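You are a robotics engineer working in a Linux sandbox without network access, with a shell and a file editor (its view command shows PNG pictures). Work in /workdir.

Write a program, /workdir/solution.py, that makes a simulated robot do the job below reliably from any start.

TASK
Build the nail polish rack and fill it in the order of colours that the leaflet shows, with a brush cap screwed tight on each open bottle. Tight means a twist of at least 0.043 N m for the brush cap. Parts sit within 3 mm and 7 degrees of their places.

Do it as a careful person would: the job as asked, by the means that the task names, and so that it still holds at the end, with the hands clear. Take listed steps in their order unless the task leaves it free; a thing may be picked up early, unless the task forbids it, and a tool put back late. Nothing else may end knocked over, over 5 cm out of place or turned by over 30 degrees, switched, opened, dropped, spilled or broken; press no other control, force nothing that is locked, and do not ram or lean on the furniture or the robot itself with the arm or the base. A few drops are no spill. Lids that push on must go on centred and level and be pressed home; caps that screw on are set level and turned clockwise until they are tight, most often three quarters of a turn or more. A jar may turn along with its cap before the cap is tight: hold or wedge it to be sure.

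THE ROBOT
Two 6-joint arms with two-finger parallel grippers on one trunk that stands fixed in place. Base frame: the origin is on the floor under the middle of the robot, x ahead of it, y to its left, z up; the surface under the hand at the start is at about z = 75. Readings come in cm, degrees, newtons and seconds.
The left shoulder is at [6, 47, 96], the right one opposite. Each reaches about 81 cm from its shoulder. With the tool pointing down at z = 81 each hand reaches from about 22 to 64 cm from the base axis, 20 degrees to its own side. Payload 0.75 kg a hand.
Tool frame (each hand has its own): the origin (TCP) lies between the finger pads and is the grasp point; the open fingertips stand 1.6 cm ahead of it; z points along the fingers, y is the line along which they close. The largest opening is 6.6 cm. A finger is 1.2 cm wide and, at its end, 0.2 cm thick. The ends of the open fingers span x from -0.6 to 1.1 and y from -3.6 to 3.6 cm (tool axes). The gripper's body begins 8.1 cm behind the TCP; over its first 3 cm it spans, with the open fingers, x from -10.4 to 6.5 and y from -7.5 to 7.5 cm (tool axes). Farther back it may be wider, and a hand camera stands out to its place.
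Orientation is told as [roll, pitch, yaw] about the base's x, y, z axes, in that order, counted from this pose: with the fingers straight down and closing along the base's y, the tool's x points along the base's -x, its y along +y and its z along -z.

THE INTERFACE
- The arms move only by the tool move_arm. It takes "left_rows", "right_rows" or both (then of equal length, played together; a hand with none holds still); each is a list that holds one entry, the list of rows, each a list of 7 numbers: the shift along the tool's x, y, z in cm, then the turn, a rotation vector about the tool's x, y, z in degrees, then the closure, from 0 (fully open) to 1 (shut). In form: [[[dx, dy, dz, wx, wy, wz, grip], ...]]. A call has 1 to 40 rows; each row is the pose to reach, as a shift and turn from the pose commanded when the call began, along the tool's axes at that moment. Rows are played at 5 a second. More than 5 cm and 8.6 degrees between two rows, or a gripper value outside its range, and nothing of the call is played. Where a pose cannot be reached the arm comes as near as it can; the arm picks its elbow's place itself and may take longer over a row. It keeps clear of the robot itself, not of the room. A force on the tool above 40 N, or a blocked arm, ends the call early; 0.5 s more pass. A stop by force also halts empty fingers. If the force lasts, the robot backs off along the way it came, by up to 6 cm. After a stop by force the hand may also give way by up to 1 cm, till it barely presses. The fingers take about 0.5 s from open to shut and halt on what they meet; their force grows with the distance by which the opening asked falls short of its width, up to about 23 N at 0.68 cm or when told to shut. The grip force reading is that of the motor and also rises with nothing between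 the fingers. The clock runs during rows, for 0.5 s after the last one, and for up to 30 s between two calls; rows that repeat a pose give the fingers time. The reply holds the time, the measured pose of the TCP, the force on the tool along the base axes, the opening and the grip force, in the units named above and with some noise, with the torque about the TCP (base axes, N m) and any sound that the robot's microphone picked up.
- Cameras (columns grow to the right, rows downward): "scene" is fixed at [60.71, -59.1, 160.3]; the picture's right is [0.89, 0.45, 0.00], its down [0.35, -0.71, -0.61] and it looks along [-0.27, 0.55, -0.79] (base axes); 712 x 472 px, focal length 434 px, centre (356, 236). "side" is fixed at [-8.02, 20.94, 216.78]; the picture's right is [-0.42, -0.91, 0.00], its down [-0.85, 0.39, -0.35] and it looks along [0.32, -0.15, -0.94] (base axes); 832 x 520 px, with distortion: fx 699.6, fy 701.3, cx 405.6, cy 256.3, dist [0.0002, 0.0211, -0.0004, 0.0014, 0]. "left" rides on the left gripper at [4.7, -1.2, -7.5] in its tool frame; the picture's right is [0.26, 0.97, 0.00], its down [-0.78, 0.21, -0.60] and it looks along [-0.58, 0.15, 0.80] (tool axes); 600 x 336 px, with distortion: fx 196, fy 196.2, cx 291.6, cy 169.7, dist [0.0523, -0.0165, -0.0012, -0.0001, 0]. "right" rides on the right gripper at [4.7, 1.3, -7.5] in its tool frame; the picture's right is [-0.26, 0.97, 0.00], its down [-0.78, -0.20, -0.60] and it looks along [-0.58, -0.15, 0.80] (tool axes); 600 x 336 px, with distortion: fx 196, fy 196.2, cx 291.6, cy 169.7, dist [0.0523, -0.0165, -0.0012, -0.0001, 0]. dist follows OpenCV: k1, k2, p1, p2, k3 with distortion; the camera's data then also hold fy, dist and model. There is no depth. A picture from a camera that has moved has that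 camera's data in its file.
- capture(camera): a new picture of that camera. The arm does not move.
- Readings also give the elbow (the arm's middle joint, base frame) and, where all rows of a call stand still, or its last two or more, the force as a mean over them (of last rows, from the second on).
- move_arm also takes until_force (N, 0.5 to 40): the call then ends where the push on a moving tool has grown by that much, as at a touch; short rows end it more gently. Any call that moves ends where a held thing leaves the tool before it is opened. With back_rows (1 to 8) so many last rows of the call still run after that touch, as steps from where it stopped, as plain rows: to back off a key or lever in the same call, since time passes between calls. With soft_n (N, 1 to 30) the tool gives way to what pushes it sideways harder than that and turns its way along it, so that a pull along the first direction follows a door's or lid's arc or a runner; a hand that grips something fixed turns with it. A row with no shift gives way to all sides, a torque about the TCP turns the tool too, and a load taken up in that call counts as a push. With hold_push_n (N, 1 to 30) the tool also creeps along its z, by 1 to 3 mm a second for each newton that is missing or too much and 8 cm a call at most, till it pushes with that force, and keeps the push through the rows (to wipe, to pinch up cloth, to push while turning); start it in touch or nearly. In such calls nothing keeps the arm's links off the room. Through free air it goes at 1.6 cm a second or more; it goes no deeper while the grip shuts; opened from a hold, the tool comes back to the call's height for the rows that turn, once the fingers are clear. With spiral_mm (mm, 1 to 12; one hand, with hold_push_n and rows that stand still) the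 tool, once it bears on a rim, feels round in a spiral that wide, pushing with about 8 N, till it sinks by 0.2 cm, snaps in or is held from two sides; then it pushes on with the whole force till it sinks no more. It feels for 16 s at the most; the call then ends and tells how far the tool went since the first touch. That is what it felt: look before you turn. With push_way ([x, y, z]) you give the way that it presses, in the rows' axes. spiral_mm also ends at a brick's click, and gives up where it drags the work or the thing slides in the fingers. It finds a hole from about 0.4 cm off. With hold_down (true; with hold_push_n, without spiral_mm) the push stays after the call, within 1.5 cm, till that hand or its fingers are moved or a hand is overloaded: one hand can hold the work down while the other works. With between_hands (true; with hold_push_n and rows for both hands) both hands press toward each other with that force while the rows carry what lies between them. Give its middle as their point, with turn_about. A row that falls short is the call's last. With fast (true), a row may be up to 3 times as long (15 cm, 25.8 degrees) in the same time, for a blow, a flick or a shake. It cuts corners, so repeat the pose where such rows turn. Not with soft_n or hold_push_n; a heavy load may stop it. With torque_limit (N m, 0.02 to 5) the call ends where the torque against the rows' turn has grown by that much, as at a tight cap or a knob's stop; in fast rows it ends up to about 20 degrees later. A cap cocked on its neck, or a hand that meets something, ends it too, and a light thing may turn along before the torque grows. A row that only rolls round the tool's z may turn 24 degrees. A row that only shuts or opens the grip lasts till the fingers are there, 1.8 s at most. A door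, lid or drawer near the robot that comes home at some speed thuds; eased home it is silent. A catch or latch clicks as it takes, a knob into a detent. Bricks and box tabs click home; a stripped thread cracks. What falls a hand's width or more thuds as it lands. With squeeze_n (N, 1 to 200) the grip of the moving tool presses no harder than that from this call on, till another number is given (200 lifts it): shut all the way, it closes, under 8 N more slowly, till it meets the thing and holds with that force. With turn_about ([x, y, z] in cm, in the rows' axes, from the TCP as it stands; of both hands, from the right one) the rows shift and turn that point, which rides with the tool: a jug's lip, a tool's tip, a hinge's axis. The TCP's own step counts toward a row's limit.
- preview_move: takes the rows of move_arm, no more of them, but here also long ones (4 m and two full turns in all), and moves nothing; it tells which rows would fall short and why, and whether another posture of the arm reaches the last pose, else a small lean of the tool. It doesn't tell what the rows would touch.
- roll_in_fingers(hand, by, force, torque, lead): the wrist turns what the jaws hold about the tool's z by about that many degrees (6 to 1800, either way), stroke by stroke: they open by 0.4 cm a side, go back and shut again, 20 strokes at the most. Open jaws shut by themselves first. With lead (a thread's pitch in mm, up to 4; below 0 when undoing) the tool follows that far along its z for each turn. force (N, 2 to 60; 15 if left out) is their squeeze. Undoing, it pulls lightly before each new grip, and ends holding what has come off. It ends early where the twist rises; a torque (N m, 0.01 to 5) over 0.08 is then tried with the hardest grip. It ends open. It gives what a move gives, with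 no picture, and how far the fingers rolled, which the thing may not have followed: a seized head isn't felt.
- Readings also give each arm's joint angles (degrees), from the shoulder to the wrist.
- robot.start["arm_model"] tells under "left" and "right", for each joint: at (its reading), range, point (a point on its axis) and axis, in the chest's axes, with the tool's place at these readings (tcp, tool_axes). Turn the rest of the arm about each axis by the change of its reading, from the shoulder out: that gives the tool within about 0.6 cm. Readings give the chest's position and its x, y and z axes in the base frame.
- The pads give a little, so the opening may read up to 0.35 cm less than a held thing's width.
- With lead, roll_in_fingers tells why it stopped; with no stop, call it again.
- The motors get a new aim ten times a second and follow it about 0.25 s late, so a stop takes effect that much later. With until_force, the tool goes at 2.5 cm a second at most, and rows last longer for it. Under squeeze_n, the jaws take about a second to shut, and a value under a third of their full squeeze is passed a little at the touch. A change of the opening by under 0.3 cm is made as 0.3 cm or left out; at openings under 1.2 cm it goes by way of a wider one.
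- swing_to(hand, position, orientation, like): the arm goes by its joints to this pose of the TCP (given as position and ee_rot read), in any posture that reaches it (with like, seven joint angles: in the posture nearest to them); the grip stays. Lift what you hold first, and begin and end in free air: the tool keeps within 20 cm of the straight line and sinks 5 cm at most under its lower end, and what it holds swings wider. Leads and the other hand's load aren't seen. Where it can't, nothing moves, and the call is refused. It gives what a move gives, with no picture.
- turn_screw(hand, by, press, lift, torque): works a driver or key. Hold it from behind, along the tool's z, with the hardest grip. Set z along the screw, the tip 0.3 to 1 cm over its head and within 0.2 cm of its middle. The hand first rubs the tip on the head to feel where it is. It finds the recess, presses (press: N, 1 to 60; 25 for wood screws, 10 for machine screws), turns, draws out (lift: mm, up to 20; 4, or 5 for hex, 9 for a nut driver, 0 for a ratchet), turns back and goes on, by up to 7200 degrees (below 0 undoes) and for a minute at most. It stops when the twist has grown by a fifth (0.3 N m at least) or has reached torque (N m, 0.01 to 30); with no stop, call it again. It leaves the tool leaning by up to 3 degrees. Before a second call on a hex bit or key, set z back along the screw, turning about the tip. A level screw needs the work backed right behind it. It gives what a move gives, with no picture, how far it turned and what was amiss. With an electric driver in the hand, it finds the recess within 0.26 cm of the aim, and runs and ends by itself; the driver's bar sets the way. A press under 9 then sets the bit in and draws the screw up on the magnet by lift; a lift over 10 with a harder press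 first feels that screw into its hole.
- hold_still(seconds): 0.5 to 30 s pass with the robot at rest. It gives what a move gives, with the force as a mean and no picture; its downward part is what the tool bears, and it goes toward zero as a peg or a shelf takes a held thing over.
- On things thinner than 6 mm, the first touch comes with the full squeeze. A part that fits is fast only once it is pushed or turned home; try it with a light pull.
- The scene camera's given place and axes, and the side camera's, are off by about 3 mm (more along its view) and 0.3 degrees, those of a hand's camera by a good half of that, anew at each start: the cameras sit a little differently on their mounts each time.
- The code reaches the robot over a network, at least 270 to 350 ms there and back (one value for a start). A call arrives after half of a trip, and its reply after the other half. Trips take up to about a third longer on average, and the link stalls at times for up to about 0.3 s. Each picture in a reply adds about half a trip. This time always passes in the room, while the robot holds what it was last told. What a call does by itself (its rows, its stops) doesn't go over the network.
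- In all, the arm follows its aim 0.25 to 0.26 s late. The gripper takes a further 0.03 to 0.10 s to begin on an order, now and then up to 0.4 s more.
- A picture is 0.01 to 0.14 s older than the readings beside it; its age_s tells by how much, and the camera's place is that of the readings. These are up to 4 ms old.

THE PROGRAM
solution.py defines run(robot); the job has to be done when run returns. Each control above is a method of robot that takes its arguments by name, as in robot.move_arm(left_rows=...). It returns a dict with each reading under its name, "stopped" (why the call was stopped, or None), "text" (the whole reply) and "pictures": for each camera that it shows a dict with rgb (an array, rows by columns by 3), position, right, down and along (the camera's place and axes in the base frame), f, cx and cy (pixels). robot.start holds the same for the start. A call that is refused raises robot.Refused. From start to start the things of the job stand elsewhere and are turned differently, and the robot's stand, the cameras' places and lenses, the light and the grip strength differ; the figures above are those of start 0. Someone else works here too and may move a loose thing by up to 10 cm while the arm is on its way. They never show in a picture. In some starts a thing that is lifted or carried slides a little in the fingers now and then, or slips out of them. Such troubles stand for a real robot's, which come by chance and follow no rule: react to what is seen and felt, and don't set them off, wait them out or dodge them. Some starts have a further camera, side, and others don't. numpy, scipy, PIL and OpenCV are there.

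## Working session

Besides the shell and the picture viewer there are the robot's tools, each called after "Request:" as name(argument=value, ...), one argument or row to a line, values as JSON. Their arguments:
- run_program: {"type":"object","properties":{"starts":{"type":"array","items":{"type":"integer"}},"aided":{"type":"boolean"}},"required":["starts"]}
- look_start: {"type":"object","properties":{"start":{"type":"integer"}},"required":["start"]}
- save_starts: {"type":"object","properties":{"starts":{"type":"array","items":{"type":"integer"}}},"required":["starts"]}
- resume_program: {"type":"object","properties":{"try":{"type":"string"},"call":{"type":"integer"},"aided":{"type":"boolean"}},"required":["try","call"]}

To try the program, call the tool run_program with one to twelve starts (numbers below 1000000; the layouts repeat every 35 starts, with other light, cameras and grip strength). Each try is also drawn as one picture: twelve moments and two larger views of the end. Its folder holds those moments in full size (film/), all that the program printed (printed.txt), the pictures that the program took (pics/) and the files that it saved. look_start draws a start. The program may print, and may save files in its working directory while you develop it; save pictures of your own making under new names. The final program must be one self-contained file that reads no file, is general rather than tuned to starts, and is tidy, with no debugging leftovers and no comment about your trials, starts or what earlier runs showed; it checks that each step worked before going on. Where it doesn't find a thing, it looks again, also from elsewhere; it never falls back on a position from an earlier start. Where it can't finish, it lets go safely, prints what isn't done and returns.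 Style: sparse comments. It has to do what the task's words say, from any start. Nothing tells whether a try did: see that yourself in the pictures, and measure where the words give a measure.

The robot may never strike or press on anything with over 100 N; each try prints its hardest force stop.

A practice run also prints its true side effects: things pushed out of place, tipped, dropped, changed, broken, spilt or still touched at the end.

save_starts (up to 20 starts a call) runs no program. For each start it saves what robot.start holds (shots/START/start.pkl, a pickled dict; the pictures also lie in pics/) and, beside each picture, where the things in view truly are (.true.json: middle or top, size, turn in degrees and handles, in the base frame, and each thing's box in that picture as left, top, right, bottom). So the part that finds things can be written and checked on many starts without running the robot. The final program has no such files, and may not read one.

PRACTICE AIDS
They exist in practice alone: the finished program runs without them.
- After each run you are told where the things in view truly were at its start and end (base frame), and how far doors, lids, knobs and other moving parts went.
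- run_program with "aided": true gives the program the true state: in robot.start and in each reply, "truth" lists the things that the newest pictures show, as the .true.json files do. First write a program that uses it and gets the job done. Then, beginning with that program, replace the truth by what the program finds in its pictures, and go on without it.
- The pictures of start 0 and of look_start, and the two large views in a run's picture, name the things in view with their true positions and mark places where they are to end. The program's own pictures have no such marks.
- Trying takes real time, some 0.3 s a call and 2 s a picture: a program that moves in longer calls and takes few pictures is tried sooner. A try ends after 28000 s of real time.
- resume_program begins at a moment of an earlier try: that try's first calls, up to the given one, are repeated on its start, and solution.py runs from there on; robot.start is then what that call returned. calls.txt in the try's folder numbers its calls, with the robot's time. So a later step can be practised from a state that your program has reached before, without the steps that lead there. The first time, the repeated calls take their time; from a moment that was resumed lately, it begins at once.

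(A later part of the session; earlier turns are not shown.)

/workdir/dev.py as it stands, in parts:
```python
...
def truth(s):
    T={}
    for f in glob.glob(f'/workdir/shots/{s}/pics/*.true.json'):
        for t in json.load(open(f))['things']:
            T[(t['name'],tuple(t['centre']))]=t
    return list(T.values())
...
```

Request:
run_program(
  starts=[0],
)

```text
start 0: the program ran to its end; ended at 172 s after 107 calls; force stops 0; side effects: none; picture: runs/006_start0/film.png
truly, at the start (base frame, cm): polish rack base middle [45.8, 4.4, 75.7], turned -94.0 degrees; stepped side middle [36.7, 26.3, 80.1], turned -89.0 degrees; stepped side middle [51.9, 26.5, 80.1], turned -89.0 degrees; pocket tier middle [32.2, 46.2, 76.4], turned -100.0 degrees; pocket tier middle [43.6, 41.4, 76.4], turned -89.0 degrees; pocket tier middle [61.9, 42.1, 76.3], turned 9.0 degrees; polish bottle middle [64.7, -28.7, 76.3], turned -128.0 degrees; polish bottle middle [32.4, -16.6, 79.1], turned -138.0 degrees; polish bottle middle [29.7, -27.0, 79.1], turned -17.0 degrees; polish bottle middle [48.7, -10.7, 79.1], turned 122.0 degrees; polish bottle middle [39.3, -14.2, 78.0], turned 162.0 degrees; polish bottle middle [34.9, -34.3, 79.1], turned 93.0 degrees; polish bottle middle [42.3, -38.0, 78.0], turned 32.0 degrees; polish bottle middle [51.6, -26.6, 78.0], turned -70.0 degrees; polish bottle middle [44.8, -23.2, 78.0], turned -4.0 degrees; brush cap middle [57.3, -4.9, 75.9], turned 126.0 degrees
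truly, at the end (base frame, cm): polish rack base middle [45.8, 4.4, 75.7], turned -94.0 degrees; stepped side middle [36.7, 26.3, 80.1], turned -89.0 degrees; stepped side middle [51.9, 26.5, 80.1], turned -89.0 degrees; pocket tier middle [32.2, 46.2, 76.4], turned -100.0 degrees; pocket tier middle [43.6, 41.4, 76.4], turned -89.0 degrees; pocket tier middle [61.9, 42.1, 76.3], turned 9.0 degrees; polish bottle middle [64.7, -28.7, 76.3], turned -128.0 degrees; polish bottle middle [32.4, -16.6, 79.1], turned -138.0 degrees; polish bottle middle [29.7, -27.0, 79.1], turned -17.0 degrees; polish bottle middle [48.7, -10.7, 79.1], turned 122.0 degrees; polish bottle middle [39.3, -14.2, 78.0], turned 162.0 degrees; polish bottle middle [34.9, -34.3, 79.1], turned 93.0 degrees; polish bottle middle [42.3, -38.0, 78.0], turned 32.0 degrees; polish bottle middle [51.6, -26.6, 78.0], turned -70.0 degrees; polish bottle middle [44.8, -23.2, 78.0], turned -4.0 degrees; brush cap middle [57.3, -4.9, 75.9], turned 126.0 degrees
a1n1 [-0.3  -0.06  0.02 -0.04 -0.3  -0.36  0.21 -0.13  0.02  0.16 -0.34  0.04] 
      sd [0.09 0.14 0.24 0.11 0.19 0.15 0.09 0.05 0.07 0.09 0.07 0.12]
     q6 [-0.21 -0.61 -0.31 -0.31 -0.61 -0.31 -0.21 -0.31] x [0.13 0.34 0.23 0.17 0.15 0.07 0.31 0.27]
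a1n6 [-0.35  0.14 -0.16 -0.1  -0.12 -0.4   0.25 -0.16 -0.03 -0.03 -0.21  0.05] 
      sd [0.11 0.11 0.11 0.16 0.14 0.09 0.05 0.04 0.06 0.12 0.13 0.07]
     q6 [-0.31 -0.31 -0.41 -0.61 -0.41 -0.31 -0.41 -0.41] x [0.29 0.17 0.26 0.27 0.21 0.26 0.22 0.34]
a1n1rep4 [-0.35  0.22 -0.01 -0.09 -0.2  -0.4   0.22 -0.19 -0.15 -0.08 -0.11  0.04] 
      sd [0.17 0.17 0.34 0.11 0.17 0.2  0.12 0.1  0.05 0.08 0.11 0.09]
     q6 [-0.31 -0.21 -0.31 -0.61 -0.61 -0.31 -0.11 -0.71] x [0.18 0.08 0.2  0.08 0.38 0.15 0.32 0.38]
tail [-0.46  0.2  -0.15 -0.19 -0.05 -0.46  0.29 -0.25 -0.06 -0.14 -0.15  0.05] 
      sd [0.1  0.1  0.09 0.14 0.1  0.18 0.07 0.07 0.06 0.13 0.13 0.16]
     q6 [-0.31 -0.41 -0.11 -0.61 -0.71 -0.51 -0.61 -0.41] x [0.36 0.13 0.28 0.24 0.28 0.36 0.31 0.37]
tailcall [-0.55  0.21 -0.21 -0.16 -0.05 -0.57  0.34 -0.29 -0.06 -0.09 -0.15  0.03] 
      sd [0.09 0.14 0.12 0.09 0.14 0.09 0.05 0.04 0.04 0.08 0.09 0.08]
     q6 [-0.51 -0.71 -0.41 -0.61 -0.61 -0.61 -0.61 -0.51] x [0.35 0.44 0.37 0.36 0.25 0.35 0.33 0.29]
big [-0.68  0.15 -0.35 -0.05 -0.16 -0.63  0.47 -0.26  0.07  0.18 -0.38 -0.05] 
      sd [0.08 0.17 0.24 0.07 0.24 0.13 0.06 0.05 0.14 0.07 0.1  0.05]
     q6 [-0.61 -0.71 -0.61 -0.81 -0.81 -0.51 -0.41 -0.61] x [0.52 0.38 0.55 0.53 0.39 0.42 0.49 0.49]
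```

```bash
cd /workdir && ls -la && ls src v runs
```

```text
total 340
drwxr-xr-x  8 agent agent   4096 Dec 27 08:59 .
drwxr-xr-x 22 root  root    4096 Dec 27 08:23 ..
-rw-r--r--  1 agent agent   1009 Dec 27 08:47 an1.py
-rw-r--r--  1 agent agent   2212 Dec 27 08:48 an2.py
-rw-r--r--  1 agent agent   2161 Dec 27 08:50 an3.py
-rw-r--r--  1 agent agent   2453 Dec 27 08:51 an4.py
-rw-r--r--  1 agent agent   1254 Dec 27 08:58 an5.py
-rw-r--r--  1 agent agent   1095 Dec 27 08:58 an6.py
-rw-r--r--  1 agent agent   1471 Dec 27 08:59 an7.py
-rw-r--r--  1 agent agent 262331 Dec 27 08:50 cal.pkl
-rw-r--r--  1 agent agent   1026 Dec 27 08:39 dev.py
-rw-r--r--  1 agent agent    678 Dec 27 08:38 lst.py
-rw-r--r--  1 agent agent    687 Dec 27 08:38 mont.py
drwxr-xr-x  2 agent agent   4096 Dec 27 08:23 pics
drwxr-xr-x 10 agent agent   4096 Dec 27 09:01 runs
drwxr-xr-x 37 agent agent   4096 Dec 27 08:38 shots
-rw-r--r--  1 agent agent   4020 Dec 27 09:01 solution.py
drwxr-xr-x  2 agent agent   4096 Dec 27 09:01 src
drwxr-xr-x  3 agent agent   4096 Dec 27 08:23 start0
drwxr-xr-x  2 agent agent   4096 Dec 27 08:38 v
runs:
003_start0
004_start0
004_start22
004_start5
005_start0
005_start26
005_start3
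006_start0

src:
exp2.py
exp3.py
exp4.py
kin.py
vis0.py

v:
a.png
b.png
c.png
```

```bash
cd /workdir && cat src/kin.py src/vis0.py dev.py mont.py
```

```text
import numpy as np
from scipy.spatial.transform import Rotation as Rot
UP=np.array([0.,0,1]); R0=np.diag([-1.,1,-1])
def rv(v): return Rot.from_rotvec(np.radians(v)).as_matrix()
def rvof(R): return np.degrees(Rot.from_matrix(R).as_rotvec())
def Rx(a):
    c,s=np.cos(np.radians(a)),np.sin(np.radians(a)); return np.array([[1,0,0],[0,c,-s],[0,s,c]])
def Ry(a):
    c,s=np.cos(np.radians(a)),np.sin(np.radians(a)); return np.array([[c,0,s],[0,1,0],[-s,0,c]])
def Rz(a):
    c,s=np.cos(np.radians(a)),np.sin(np.radians(a)); return np.array([[c,-s,0],[s,c,0],[0,0,1]])
def pose(R,p):
    T=np.eye(4); T[:3,:3]=R; T[:3,3]=p; return T
def inv(T): return pose(T[:3,:3].T,-T[:3,:3].T@T[:3,3])
def rot_of(rpy): return Rz(rpy[2])@Ry(rpy[1])@Rx(rpy[0])@R0
def rpy_of(R): return Rot.from_matrix(R@R0).as_euler('xyz',degrees=True)
L1=np.hypot(30,5.955); BEND=np.degrees(np.arctan2(5.955,30)); L2=30.; L3=19.97
SH={'left':np.array([6.,47,96]),'right':np.array([6.,-47,96])}
LO=np.array([-175,-104,12,-175,-105,-175.]); HI=np.array([175,70,178,175,126,175.])
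def fk(h,q):
    A=Rz(q[0]); F=A@Ry(q[1]+q[2])
    R=F@Rz(q[3])@Ry(q[4])@Rz(q[5])
    return pose(R,SH[h]+L1*(A@Ry(q[1]+BEND))[:,2]+L2*F[:,2]+L3*R[:,2])
def ik(h,T):
    w=T[:3,3]-L3*T[:3,2]-SH[h]; r=np.hypot(w[0],w[1]); d=np.hypot(r,w[2])
    c=(d*d-L1*L1-L2*L2)/(2*L1*L2)
    if abs(c)>1: return None
    e=np.arccos(c); s=np.arctan2(r,w[2])-np.arctan2(L2*np.sin(e),L1+L2*c)
    q=[np.degrees(np.arctan2(w[1],w[0])),np.degrees(s)-BEND,np.degrees(e)+BEND]
    M=(Rz(q[0])@Ry(q[1]+q[2])).T@T[:3,:3]
    return np.array(q+list(np.degrees([np.arctan2(M[1,2],M[0,2]),np.arccos(np.clip(M[2,2],-1,1)),np.arctan2(M[2,1],-M[2,0])])))
def qread(h,r):
    j=r[h+'_joint angles']; s=-1 if h=='left' else 1
    return np.array([s*j[0],j[1],j[3],s*j[4],j[5],s*j[6]])
def Tread(h,r): return pose(rot_of(r[h+'_ee_rot']),r[h+'_position'])
import cv2
from scipy import ndimage
class View:
    def __init__(s,pic):
        s.rgb=np.ascontiguousarray(pic['rgb']); s.h,s.w=s.rgb.shape[:2]
        s.f=np.array([pic['f'],pic.get('fy',pic['f'])]); s.c=np.array([pic['cx'],pic['cy']])+PIXOFF
        s.dist=np.array(pic.get('dist',np.zeros(5)),float)
        R=np.array([pic['right'],pic['down'],pic['along']],float).T
        s.T=pose(Rot.from_matrix(R).as_matrix(),pic['position'])
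        s.img=cv2.GaussianBlur(s.rgb.astype(np.float32),(0,0),0.6)
        s.log=np.log(s.img+12); s.mask=np.ones((s.h,s.w),bool)
    def pix(s,C):
        z=np.maximum(C[...,2],.3); x=C[...,0]/z; y=C[...,1]/z; k1,k2,p1,p2,k3=s.dist
        r2=np.minimum(x*x+y*y,3.6); g=1+k1*r2+k2*r2*r2+k3*r2**3
        return np.stack([x*g+2*p1*x*y+p2*(r2+2*x*x),y*g+p1*(r2+2*y*y)+2*p2*x*y],-1)*s.f+s.c
    def project(s,P): return s.pix((P-s.T[:3,3])@s.T[:3,:3])
    def sample(s,im,uv):
        u=uv.astype(np.float32); sh=u.shape[:-1]; u=u.reshape(-1,sh[-1],2)
        return cv2.remap(im,u[...,0],u[...,1],cv2.INTER_LINEAR,borderMode=cv2.BORDER_REPLICATE).reshape(sh+im.shape[2:])
    def free(s,uv):
        u=np.round(uv).astype(int); ok=(u[...,0]>1)&(u[...,0]<s.w-2)&(u[...,1]>1)&(u[...,1]<s.h-2)
        return ok&s.mask[np.clip(u[...,1],0,s.h-1),np.clip(u[...,0],0,s.w-1)]
PIXOFF=-0.5
def seg(a,b,step,pol=0,trim=.15):
    a=np.array(a,float); b=np.array(b,float); L=np.linalg.norm(b-a); n=max(1,int(round((L-2*trim)/step)))
    t=(b-a)/L; s=trim+(np.arange(n)+.5)/n*(L-2*trim)
    return np.hstack([a+s[:,None]*t,np.tile(t,(n,1)),np.full((n,1),pol)])
def rect_edges(x0,x1,y0,y1,z,step,pol=0):
    c=[(x0,y0,z),(x1,y0,z),(x1,y1,z),(x0,y1,z)]
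    return np.vstack([seg(c[i],c[(i+1)%4],step,pol) for i in range(4)])
def apply(T,P): return P@T[:3,:3].T+T[:3,3]
def twist(x): return pose(rv(x[3:]),x[:3])
def measure(v,TC,E,rng):
    C=apply(TC,E[:,:3]); uv=v.pix(C); t=v.pix(C+.02*E[:,3:6]@TC[:3,:3].T)-uv
    n=np.stack([t[:,1],-t[:,0]],1)/(np.linalg.norm(t,axis=1)[:,None]+1e-9)
    o=np.arange(-rng-1,rng+1.01,.5); S=uv[:,None]+o[None,:,None]*n[:,None]
    tt=np.stack([-n[:,1],n[:,0]],1)[:,None]
    I=(v.sample(v.img,S)+v.sample(v.img,S+tt)+v.sample(v.img,S-tt))/3
    D=I[:,2:]-I[:,:-2]; o=o[1:-1]
    g=np.where(E[:,6:7]==0,np.linalg.norm(D,axis=2),np.maximum(0,D.sum(2)*E[:,6:7]/1.73))
    rel=g/(I[:,1:-1].mean(2)+25)
    ok=v.free(S[:,1:-1]); peak=(g[:,1:-1]>=g[:,:-2])&(g[:,1:-1]>g[:,2:])&ok[:,1:-1]
    sc=np.where(peak,np.minimum(rel[:,1:-1],.25)*np.exp(-.5*(o[1:-1]/(.7*rng))**2),0)
    k=sc.argmax(1)+1; i=np.arange(len(k)); a,b,c=g[i,k-1],g[i,k],g[i,k+1]
    d=o[k]+.25*(a-c)/np.minimum(a-2*b+c,-1e-6)
    seen=v.free(uv)&(C[:,2]>1)
    w=np.where(seen&(sc[i,k-1]>0),np.clip((rel[i,k]-.015)/.06,0,1),0)
    J=np.empty((len(E),6)); Rm=TC[:3,:3]
    for j in range(3):
        J[:,j]=((v.pix(C+.01*Rm[:,j])-uv)*n).sum(1)/.01
    J[:,3:]=np.cross(E[:,:3],J[:,:3])*np.pi/180
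    return d,w,J,seen,uv,n
def fit(v,TC,E,ranges=(8,5,3,2,2),sig=(3,3,3,6,6,6)):
    P=np.diag(1/np.array(sig,float)**2); x=np.zeros(6)
    for rng in ranges:
        d,w,J,seen,uv,n=measure(v,TC,E,rng); dx=np.zeros(6)
        for k in range(5):
            r=d-J@dx; sc=max(.4,rng*.6**(k+1)); W=w/(1+(r/sc)**2)**2
            H=J.T@(W[:,None]*J)/.5**2; dx=np.linalg.solve(H+P,J.T@(W*d)/.5**2-P@x)
        TC=TC@twist(dx); x+=dx
    r=d-J@dx
    return TC,H,((abs(r)<.8)&(w>.3)).sum()/max(1,seen.sum()),seen.sum(),r,W
import pickle, json, glob, numpy as np, cv2
def load(s): return pickle.load(open(f'/workdir/shots/{s}/start.pkl','rb'))
def truth(s):
    T={}
    for f in glob.glob(f'/workdir/shots/{s}/pics/*.true.json'):
        for t in json.load(open(f))['things']:
            T[(t['name'],tuple(t['centre']))]=t
    return list(T.values())
def proj(p,P):
    P=np.asarray(P,float); d=P-np.asarray(p['position'])
    z=d@np.asarray(p['along']); x=d@np.asarray(p['right'])/z; y=d@np.asarray(p['down'])/z
    if 'dist' in p:
        k1,k2,p1,p2,k3=p['dist']; r2=x*x+y*y; g=1+k1*r2+k2*r2*r2+k3*r2**3
        x,y=x*g+2*p1*x*y+p2*(r2+2*x*x), y*g+p1*(r2+2*y*y)+2*p2*x*y
    return np.stack([p['cx']+p['f']*x,p['cy']+p.get('fy',p['f'])*y],-1)
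def rect(p,z,x0,x1,y0,y1,res):
    xs=np.arange(x1,x0,-1/res); ys=np.arange(y1,y0,-1/res)
    X,Y=np.meshgrid(xs,ys,indexing='ij')
    uv=proj(p,np.stack([X,Y,np.full_like(X,z)],-1)).astype(np.float32)
    return cv2.remap(np.ascontiguousarray(p['rgb'][...,::-1]),uv[...,0],uv[...,1],cv2.INTER_CUBIC)
import sys, cv2, numpy as np
def mont(ims, cols, out, scale=1):
    ims=[cv2.resize(i,None,fx=scale,fy=scale,interpolation=cv2.INTER_CUBIC) if scale!=1 else i for i in ims]
    h=max(i.shape[0] for i in ims); w=max(i.shape[1] for i in ims)
    rows=(len(ims)+cols-1)//cols
    M=np.zeros((rows*h,cols*w,3),np.uint8)
    for k,i in enumerate(ims):
        r,c=divmod(k,cols); M[r*h:r*h+i.shape[0],c*w:c*w+i.shape[1]]=i
    cv2.imwrite(out,M)
if __name__=='__main__':
    out=sys.argv[1]; cols=int(sys.argv[2]); sc=float(sys.argv[3])
    ims=[]
    for f in sys.argv[4:]:
        i=cv2.imread(f); cv2.putText(i,f[-34:],(4,14),0,0.45,(0,255,255),1); ims.append(i)
    mont(ims,cols,out,sc)
```

View /workdir/start0/pics/000_scene.png

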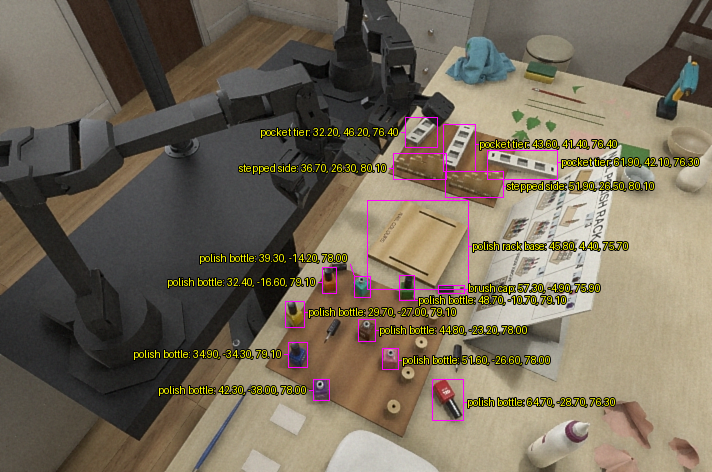

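View /workdir/start0/pics/000_side.png

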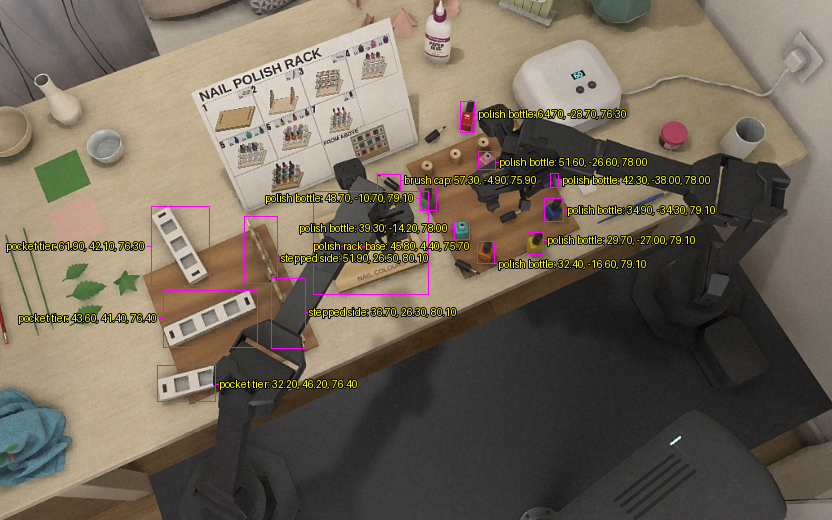

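```bash
cd /workdir && cat src/exp4.py an3.py an4.py lst.py; python3 -c "
from dev import *
for t in truth(0): print(t)
"
```

```text
import pickle, time, os
LOG=[]
def run(robot):
    qc={}
    def send(h,qs,g=0,rep=2):
        T0=inv(fk(h,qc[h])); rows=[]
        for q in qs:
            D=T0@fk(h,q); rows.append([*map(float,D[:3,3]),*map(float,rvof(D[:3,:3])),g])
        rows+=[rows[-1]]*rep
        r=robot.move_arm(**{h+'_rows':[rows]}); qc[h]=qs[-1].copy()
        if r['stopped']: print(r['text'])
        return r
    def goq(h,q,cap=None,rep=2,tag='',g=0,n=1):
        q0=qc[h]
        while True:
            qs=[q0+(q-q0)*k/n for k in range(n+1)]; Ts=[fk(h,a) for a in qs]
            if all(np.linalg.norm(a[:3,3]-b[:3,3])<4.8 and np.linalg.norm(rvof(a[:3,:3].T@b[:3,:3]))<8.3 for a,b in zip(Ts,Ts[1:])): break
            n+=1
        qs=qs[1:]
        while len(qs)>36: send(h,qs[:36],g,rep=0); qs=qs[36:]
        r=send(h,qs,g,rep=rep)
        c=robot.capture(camera=cap) if cap else None
        LOG.append((tag,h,q.copy(),{k:v for k,v in r.items() if k not in('truth','pictures')},c))
    def swing(h,T):
        r=robot.swing_to(hand=h,position=list(map(float,T[:3,3])),orientation=list(map(float,rpy_of(T[:3,:3])))); qc[h]=ik(h,T)
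    home={'left':pose(R0,[30,30,100]),'right':pose(R0,[30,-30,100])}
    for h in home: swing(h,home[h])
    h='right'; q0=ik(h,pose(R0,[38,-25,92])); goq(h,q0); d=np.array([1,3.,2,1,1,1])
    for name,amp,n,rep,tail in (('a1n1',1.5,1,0,0),('a1n6',1.5,6,0,0),('a1n1rep4',1.5,1,4,0),('tail',1.5,2,0,1),('tailcall',1.5,2,0,2),('big',5,4,0,0)):
        for k in range(8):
            goq(h,q0-amp*d,rep=0)
            if tail==0: goq(h,q0,rep=rep,n=n,tag=name)
            elif tail==1:
                r=send(h,[q0-f*d for f in (1,.5,.25,.12,.06,.03,.015,0)],rep=0); LOG.append((name,h,q0,r,None))
            else:
                goq(h,q0-.15*d,rep=0,n=2); goq(h,q0,rep=0,n=2,tag=name)
    np.set_printoptions(precision=2,suppress=True,linewidth=170)
    for name in ('a1n1','a1n6','a1n1rep4','tail','tailcall','big'):
        E=np.array([np.r_[qread(h,l[3])-q0,Tread(h,l[3])[:3,3]-fk(h,q0)[:3,3],l[3][h+'_ee_rot']] for l in LOG if l[0]==name])
        print(name,E.mean(0),'\n      sd',E.std(0)); print('     q6',E[:,5],'x',E[:,6])
import pickle,sys
exec(open('src/kin.py').read()); exec(open('src/vis0.py').read())
from mont import mont
np.set_printoptions(precision=2,suppress=True,linewidth=170)

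def base(eye):
    E=[rect_edges(x-.33,x+.33,-3.85,6.25,.75,.3,-1) for x in(-8.2,8.2)]
    c=np.array([(-10,-8.8,.75),(10,-8.8,.75),(10,8.8,.75),(-10,8.8,.75)])
    for i in range(4):
        a,b=c[i],c[(i+1)%4]; n=np.cross(b-a,UP); n/=np.linalg.norm(n); d=(eye-a)@n
        if d>3: E+=[seg(a,b,.6,1),seg(a-1.5*UP,b-1.5*UP,.8,-1)]
        elif d<-.5: E+=[seg(a,b,.6,0)]
    return np.vstack(E)

out=[];ims=[]
for s in (0,5,22):
    st,L=pickle.load(open(f'runs/004_start{s}/log.pkl','rb'))
    B=[t for t in st['truth'] if t['name']=='polish rack base'][0]; TB=pose(Rz(B['yaw']),[*B['centre'][:2],75.75])
    for h in('left','right'):
        LL=[l for l in L if l[1]==h and l[4]]
        M=np.array([l[4]['pictures'][h]['rgb'].mean(2) for l in LL]); m=cv2.dilate((np.percentile(M,80,axis=0)<62).astype(np.uint8),np.ones((7,7)))==0
        for tag,h,q,r,c in LL:
            v=View(c['pictures'][h]); v.mask=m; TC0=inv(v.T)@TB
            best=[]; BASE=base(inv(TC0)[:3,3])
            G=np.hypot(*np.gradient(cv2.GaussianBlur(v.log.mean(2),(0,0),1.5))).astype(np.float32); G=np.minimum(G,.04)*m
            tcp=inv(v.T)@Tread(h,r)
            for a in np.arange(-7,7.1,1):
                for b in np.arange(-7,7.1,1):
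                    for cc in (-4,-2,0,2,4):
                        TC=tcp@twist([0,0,0,a,b,cc])@inv(tcp)@TC0; best.append((v.sample(G,v.pix(apply(TC,BASE[:,:3]))[None]).mean(),TC))
            best.sort(key=lambda x:-x[0])
            F=max([fit(v,b[1],BASE) for b in best[:12]],key=lambda f:f[2])
            TC=F[0]; Tc=TB@inv(TC); err=inv(Tread(h,r))@Tc@tcp
            if s==0: print(h[0],qread(h,r),'%.2f %d'%F[2:4],err[:3,3],rvof(err[:3,:3]))
            out.append((s,h,r,v.T,TC,F[1],F[2],F[3],TB,q))
            im=v.rgb[...,::-1].copy()
            for u in v.pix(apply(TC,BASE[:,:3])): cv2.circle(im,(int(u[0]*16),int(u[1]*16)),8,(0,0,255),-1,cv2.LINE_AA,4)
            ims.append(im)
pickle.dump(out,open('cal.pkl','wb')); mont(ims[:6]+ims[16:19],3,'v/a.png')
import pickle,sys
exec(open('src/kin.py').read()); exec(open('src/vis0.py').read())
from scipy.optimize import least_squares
np.set_printoptions(precision=2,suppress=True,linewidth=200)
D=pickle.load(open('cal.pkl','rb'))
def grav(q):
    A=Rz(q[0]); F=A@Ry(q[1]+q[2]); F4=F@Rz(q[3]); R=F4@Ry(q[4])
    e=L1*(A@Ry(q[1]+BEND))[:,2]; w=e+L2*F[:,2]; g=w+9*R[:,2]
    ms=[(.8,e*.7),(.75,(e+w)/2),(.9,g)]
    def tq(ax,o,k): return sum(np.cross(p-o,[0,0,-9.81*m])@ax for m,p in ms[k:])/100
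    return np.array([0,tq(A[:,1],0*e,0),tq(A[:,1],e,1),tq(F[:,2],w,2),tq(F4[:,1],w,2),0])
def solve(s,use):
    d=[x for x in D if x[0]==s and x[6]>.75]
    pre=[]
    for _,h,r,Tc,TC,H,inl,n,TB,qc in d:
        q=(qread(h,r)+ik(h,Tread(h,r)))/2
        X=inv(fk(h,q))@Tc; w,V=np.linalg.eigh(np.linalg.inv(np.linalg.inv(H)+np.diag([.01,.01,.01,.03,.03,.03])**2))
        pre.append((h,q,X,TC,(V*np.sqrt(np.maximum(w,0))).T,TB,grav(q),np.sign(np.array(q-qc)-[0,1.3,.3,0,0,0])))
    sig=np.r_[np.tile(np.r_[[2*use['j']]*6,[.5*use['t']]*3,[3*use['t']]*3,np.array([1e-6,.3,.5,1,1,1e-6])*use['g'],[.3*use['b']]*6,[.5*use['w']]*3,[1*use['w']]*3],2),.05,.05,.4]+1e-6
    def res(z,full=False):
        x=z*sig; o=[];E=[]
        for h,q,X,TC,S,TB,g,b in pre:
            p=x[:30] if h=='left' else x[30:60]
            T=twist(p[24:30]); T=pose(np.eye(3),SH[h])@T@pose(np.eye(3),-SH[h])@fk(h,q+p[:6]+p[12:18]*g+p[18:24]*b)@twist(p[6:12])@X
            e=inv(TC)@inv(T)@TB@twist([x[60],x[61],0,0,0,x[62]]); e=np.r_[e[:3,3],rvof(e[:3,:3])]; o.append(S@e); E.append(e)
        return np.array(E) if full else np.r_[np.concatenate(o),z]
    
    class r: x=np.zeros(63)
    for it in range(4):
        f=res(r.x); J=np.array([(res(r.x+1e-3*e)-f)/1e-3 if sg>1e-5 else np.r_[0*f[:-63],e] for e,sg in zip(np.eye(63),sig)]).T; dx=np.zeros(63); W=np.ones(len(f))
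        for k in range(6):
            dx=-np.linalg.solve(J.T@(W[:,None]*J),J.T@(W*f)); W=1/np.sqrt(1+((f+J@dx)/2)**2); W[-63:]=1
        r.x=r.x+dx
    r.cost=(W*res(r.x)**2).sum()
    x=r.x*sig; E=res(r.x,True)
    print(s,[k for k in use if use[k]],len(d),'cost %.0f'%r.cost,'rms',np.sqrt((E**2).mean(0)),'med',np.median(abs(E),0),x[60:])
    for p in(x[:30],x[30:60]): print('     j',p[:6],'t',p[6:12],*(['g',p[13:17]] if use['g'] else []),*(['b',p[18:24]] if use['b'] else []),*(['w',p[24:]] if use['w'] else []))
for s in(0,5,22):
    for u in ('jt','jtg','jtb','jtgbw'): solve(s,{k:int(k in u) for k in 'jtgbw'})
import json,sys,glob
for s in range(35):
    T={}
    for f in glob.glob(f'shots/{s}/pics/*.true.json'):
        for t in json.load(open(f))['things']:
            T[(t['name'],tuple(t['centre']))]=t
    print('== start',s, len(glob.glob(f'shots/{s}/pics/*.png')))
    for n in ['polish rack base','stepped side','pocket tier','polish bottle','brush cap']:
        L=[t for k,t in T.items() if k[0]==n]
        print('  ',n[:12],' '.join('(%.0f,%.0f,%.1f|%d,%d%s)'%(*t['centre'],t['yaw'],t['tilt'],'o' if t['size'][2]==4.8 else '') for t in L))
    o=[k for k in T if k[0] not in ['polish rack base','stepped side','pocket tier','polish bottle','brush cap']]
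    if o: print(o)
{'name': 'polish rack base', 'centre': [45.8, 4.4, 75.7], 'size': [20.0, 17.6, 1.5], 'yaw': -94.0, 'tilt': 0, 'foot_top_z': [75.0, 76.5], 'box': [186, 55, 323, 182]}
{'name': 'stepped side', 'centre': [36.7, 26.3, 80.1], 'size': [0.6, 14.1, 8.8], 'yaw': -89.0, 'tilt': 0, 'foot_top_z': [75.7, 84.5], 'box': [372, 52, 424, 158]}
{'name': 'stepped side', 'centre': [51.9, 26.5, 80.1], 'size': [0.6, 14.1, 8.8], 'yaw': -89.0, 'tilt': 0, 'foot_top_z': [75.7, 84.5], 'box': [344, 179, 364, 227]}
{'name': 'pocket tier', 'centre': [32.2, 46.2, 76.4], 'size': [18.8, 4.2, 1.6], 'yaw': -100.0, 'tilt': 0, 'foot_top_z': [75.6, 77.2], 'box': [460, 60, 569, 130]}
{'name': 'pocket tier', 'centre': [43.6, 41.4, 76.4], 'size': [18.8, 4.2, 1.6], 'yaw': -89.0, 'tilt': 0, 'foot_top_z': [75.6, 77.2], 'box': [395, 135, 500, 170]}
{'name': 'pocket tier', 'centre': [61.9, 42.1, 76.3], 'size': [18.8, 4.2, 1.6], 'yaw': 9.0, 'tilt': 3, 'foot_top_z': [75.0, 77.5], 'box': [395, 200, 412, 224]}
{'name': 'polish bottle', 'centre': [64.7, -28.7, 76.3], 'size': [2.7, 2.7, 7.1], 'yaw': -128.0, 'tilt': 90, 'foot_top_z': [75.0, 77.7], 'box': [52, 189, 81, 206]}
{'name': 'polish bottle', 'centre': [32.4, -16.6, 79.1], 'size': [2.7, 2.7, 7.1], 'yaw': -138.0, 'tilt': 0, 'foot_top_z': [75.6, 82.7], 'box': [12, -13, 94, 13]}
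{'name': 'polish bottle', 'centre': [29.7, -27.0, 79.1], 'size': [2.7, 2.7, 7.1], 'yaw': -17.0, 'tilt': 0, 'foot_top_z': [75.6, 82.7]}
{'name': 'polish bottle', 'centre': [48.7, -10.7, 79.1], 'size': [2.7, 2.7, 7.1], 'yaw': 122.0, 'tilt': 0, 'foot_top_z': [75.6, 82.7]}
{'name': 'polish bottle', 'centre': [39.3, -14.2, 78.0], 'size': [2.7, 2.7, 4.8], 'yaw': 162.0, 'tilt': 0, 'foot_top_z': [75.6, 80.4], 'box': [85, 48, 129, 83]}
{'name': 'polish bottle', 'centre': [34.9, -34.3, 79.1], 'size': [2.7, 2.7, 7.1], 'yaw': 93.0, 'tilt': 0, 'foot_top_z': [75.6, 82.7]}
{'name': 'polish bottle', 'centre': [42.3, -38.0, 78.0], 'size': [2.7, 2.7, 4.8], 'yaw': 32.0, 'tilt': 0, 'foot_top_z': [75.6, 80.4]}
{'name': 'polish bottle', 'centre': [51.6, -26.6, 78.0], 'size': [2.7, 2.7, 4.8], 'yaw': -70.0, 'tilt': 0, 'foot_top_z': [75.6, 80.4]}
{'name': 'polish bottle', 'centre': [44.8, -23.2, 78.0], 'size': [2.7, 2.7, 4.8], 'yaw': -4.0, 'tilt': 0, 'foot_top_z': [75.6, 80.4], 'box': [18, 80, 70, 109]}
{'name': 'brush cap', 'centre': [57.3, -4.9, 75.9], 'size': [1.8, 1.8, 5.8], 'yaw': 126.0, 'tilt': 92, 'foot_top_z': [74.7, 77.1], 'box': [194, 170, 206, 188]}
```

```bash
cd /workdir && ls runs/003_start0/pics | grep png | tr '\n' ' '; python3 -c "import torch" ; python3 -c "import mujoco"; python3 -c "import numba"; python3 -c "import sklearn"; which gcc; nproc; free -m
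```

```text
000_left.png 000_right.png 000_scene.png 000_side.png 004_left.png 006_left.png 009_left.png 011_left.png 014_left.png 017_left.png 019_left.png 022_left.png 024_left.png 027_left.png 029_left.png 032_left.png 034_left.png 036_left.png 039_left.png 041_left.png 044_left.png 046_right.png 049_right.png 051_right.png 054_right.png 056_right.png 059_right.png 061_right.png 064_right.png 066_right.png 069_right.png 071_right.png 2
               total        used        free      shared  buff/cache   available
Mem:            3984         286        3762          13         120        3698
Swap:              0           0           0Traceback (most recent call last):
  File "<string>", line 1, in <module>
    import torch
ModuleNotFoundError: No module named 'torch'
Traceback (most recent call last):
  File "<string>", line 1, in <module>
    import numba
ModuleNotFoundError: No module named 'numba'
Traceback (most recent call last):
  File "<string>", line 1, in <module>
    import sklearn
ModuleNotFoundError: No module named 'sklearn'
which: no gcc in (/usr/local/sbin:/usr/local/bin:/usr/sbin:/usr/bin:/sbin:/bin)
```

```bash
cd /workdir && python3 mont.py v/a.png 3 1 $(ls runs/003_start0/pics/*right.png | tail -n 9)
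```

```text
(no output)
```

View /workdir/v/a.png

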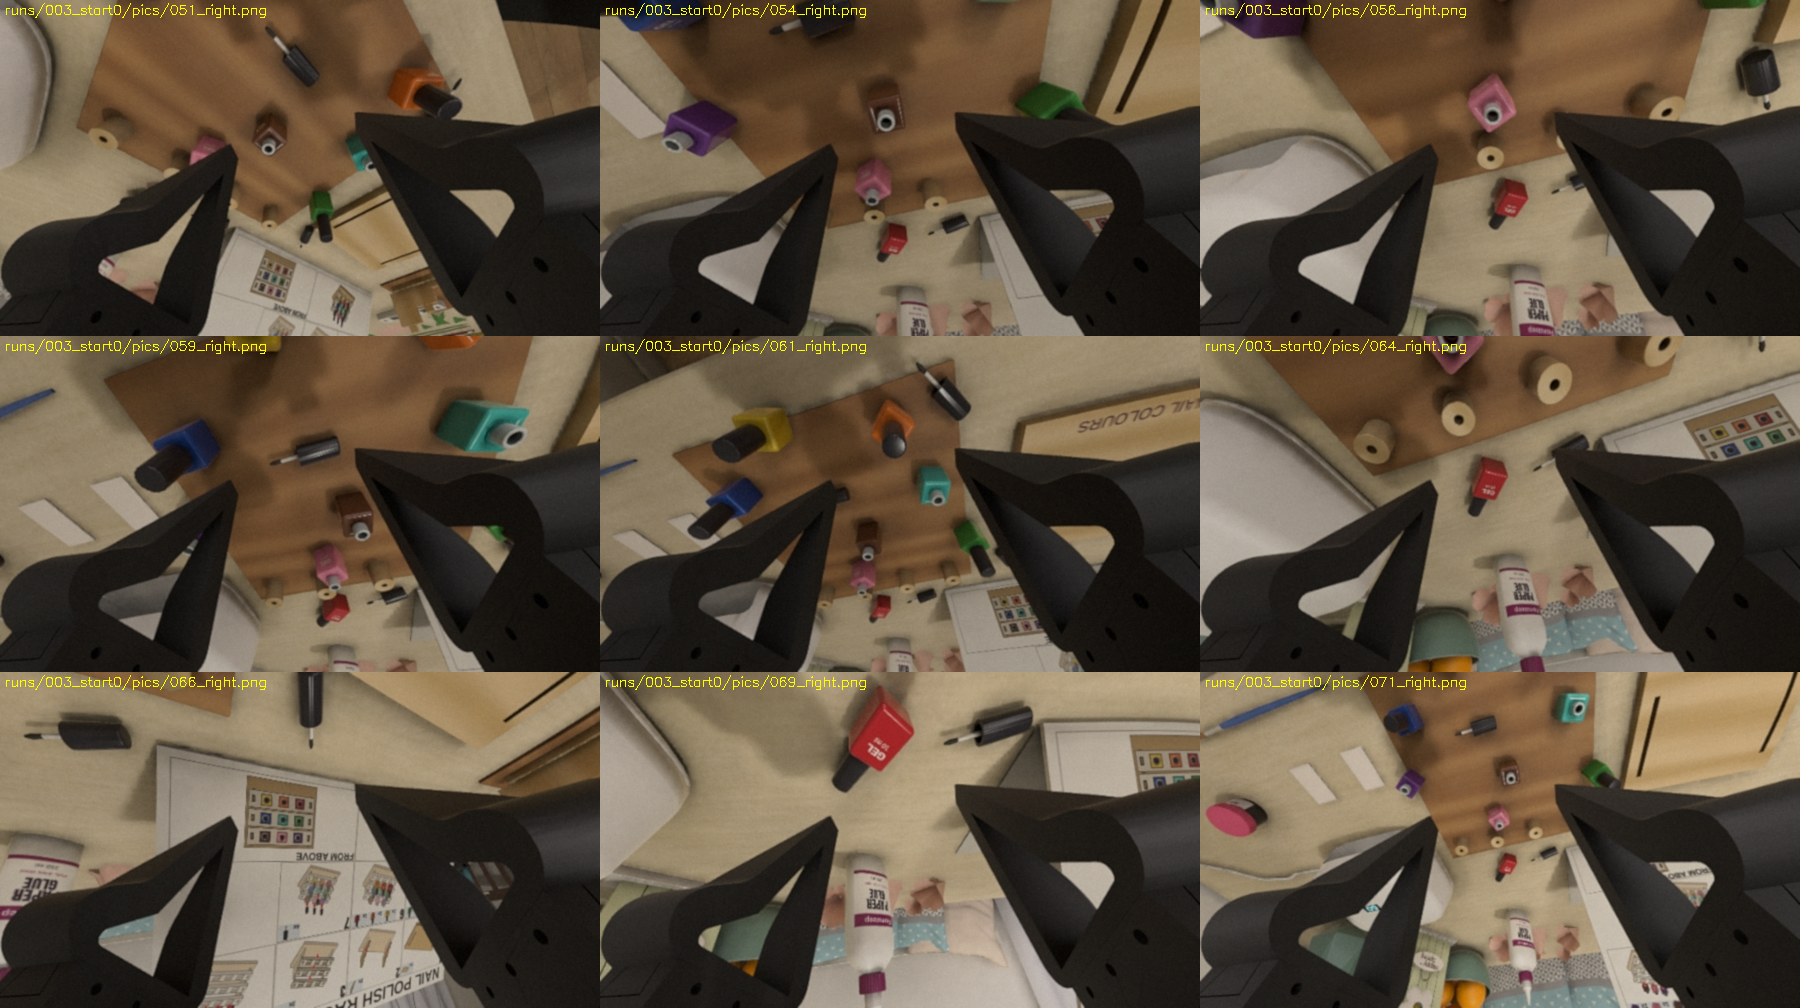

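```bash
cd /workdir && python3 mont.py v/a.png 3 1 $(ls runs/003_start0/pics/*left.png | tail -n 15 | head -n 12)
```

```text
(no output)
```

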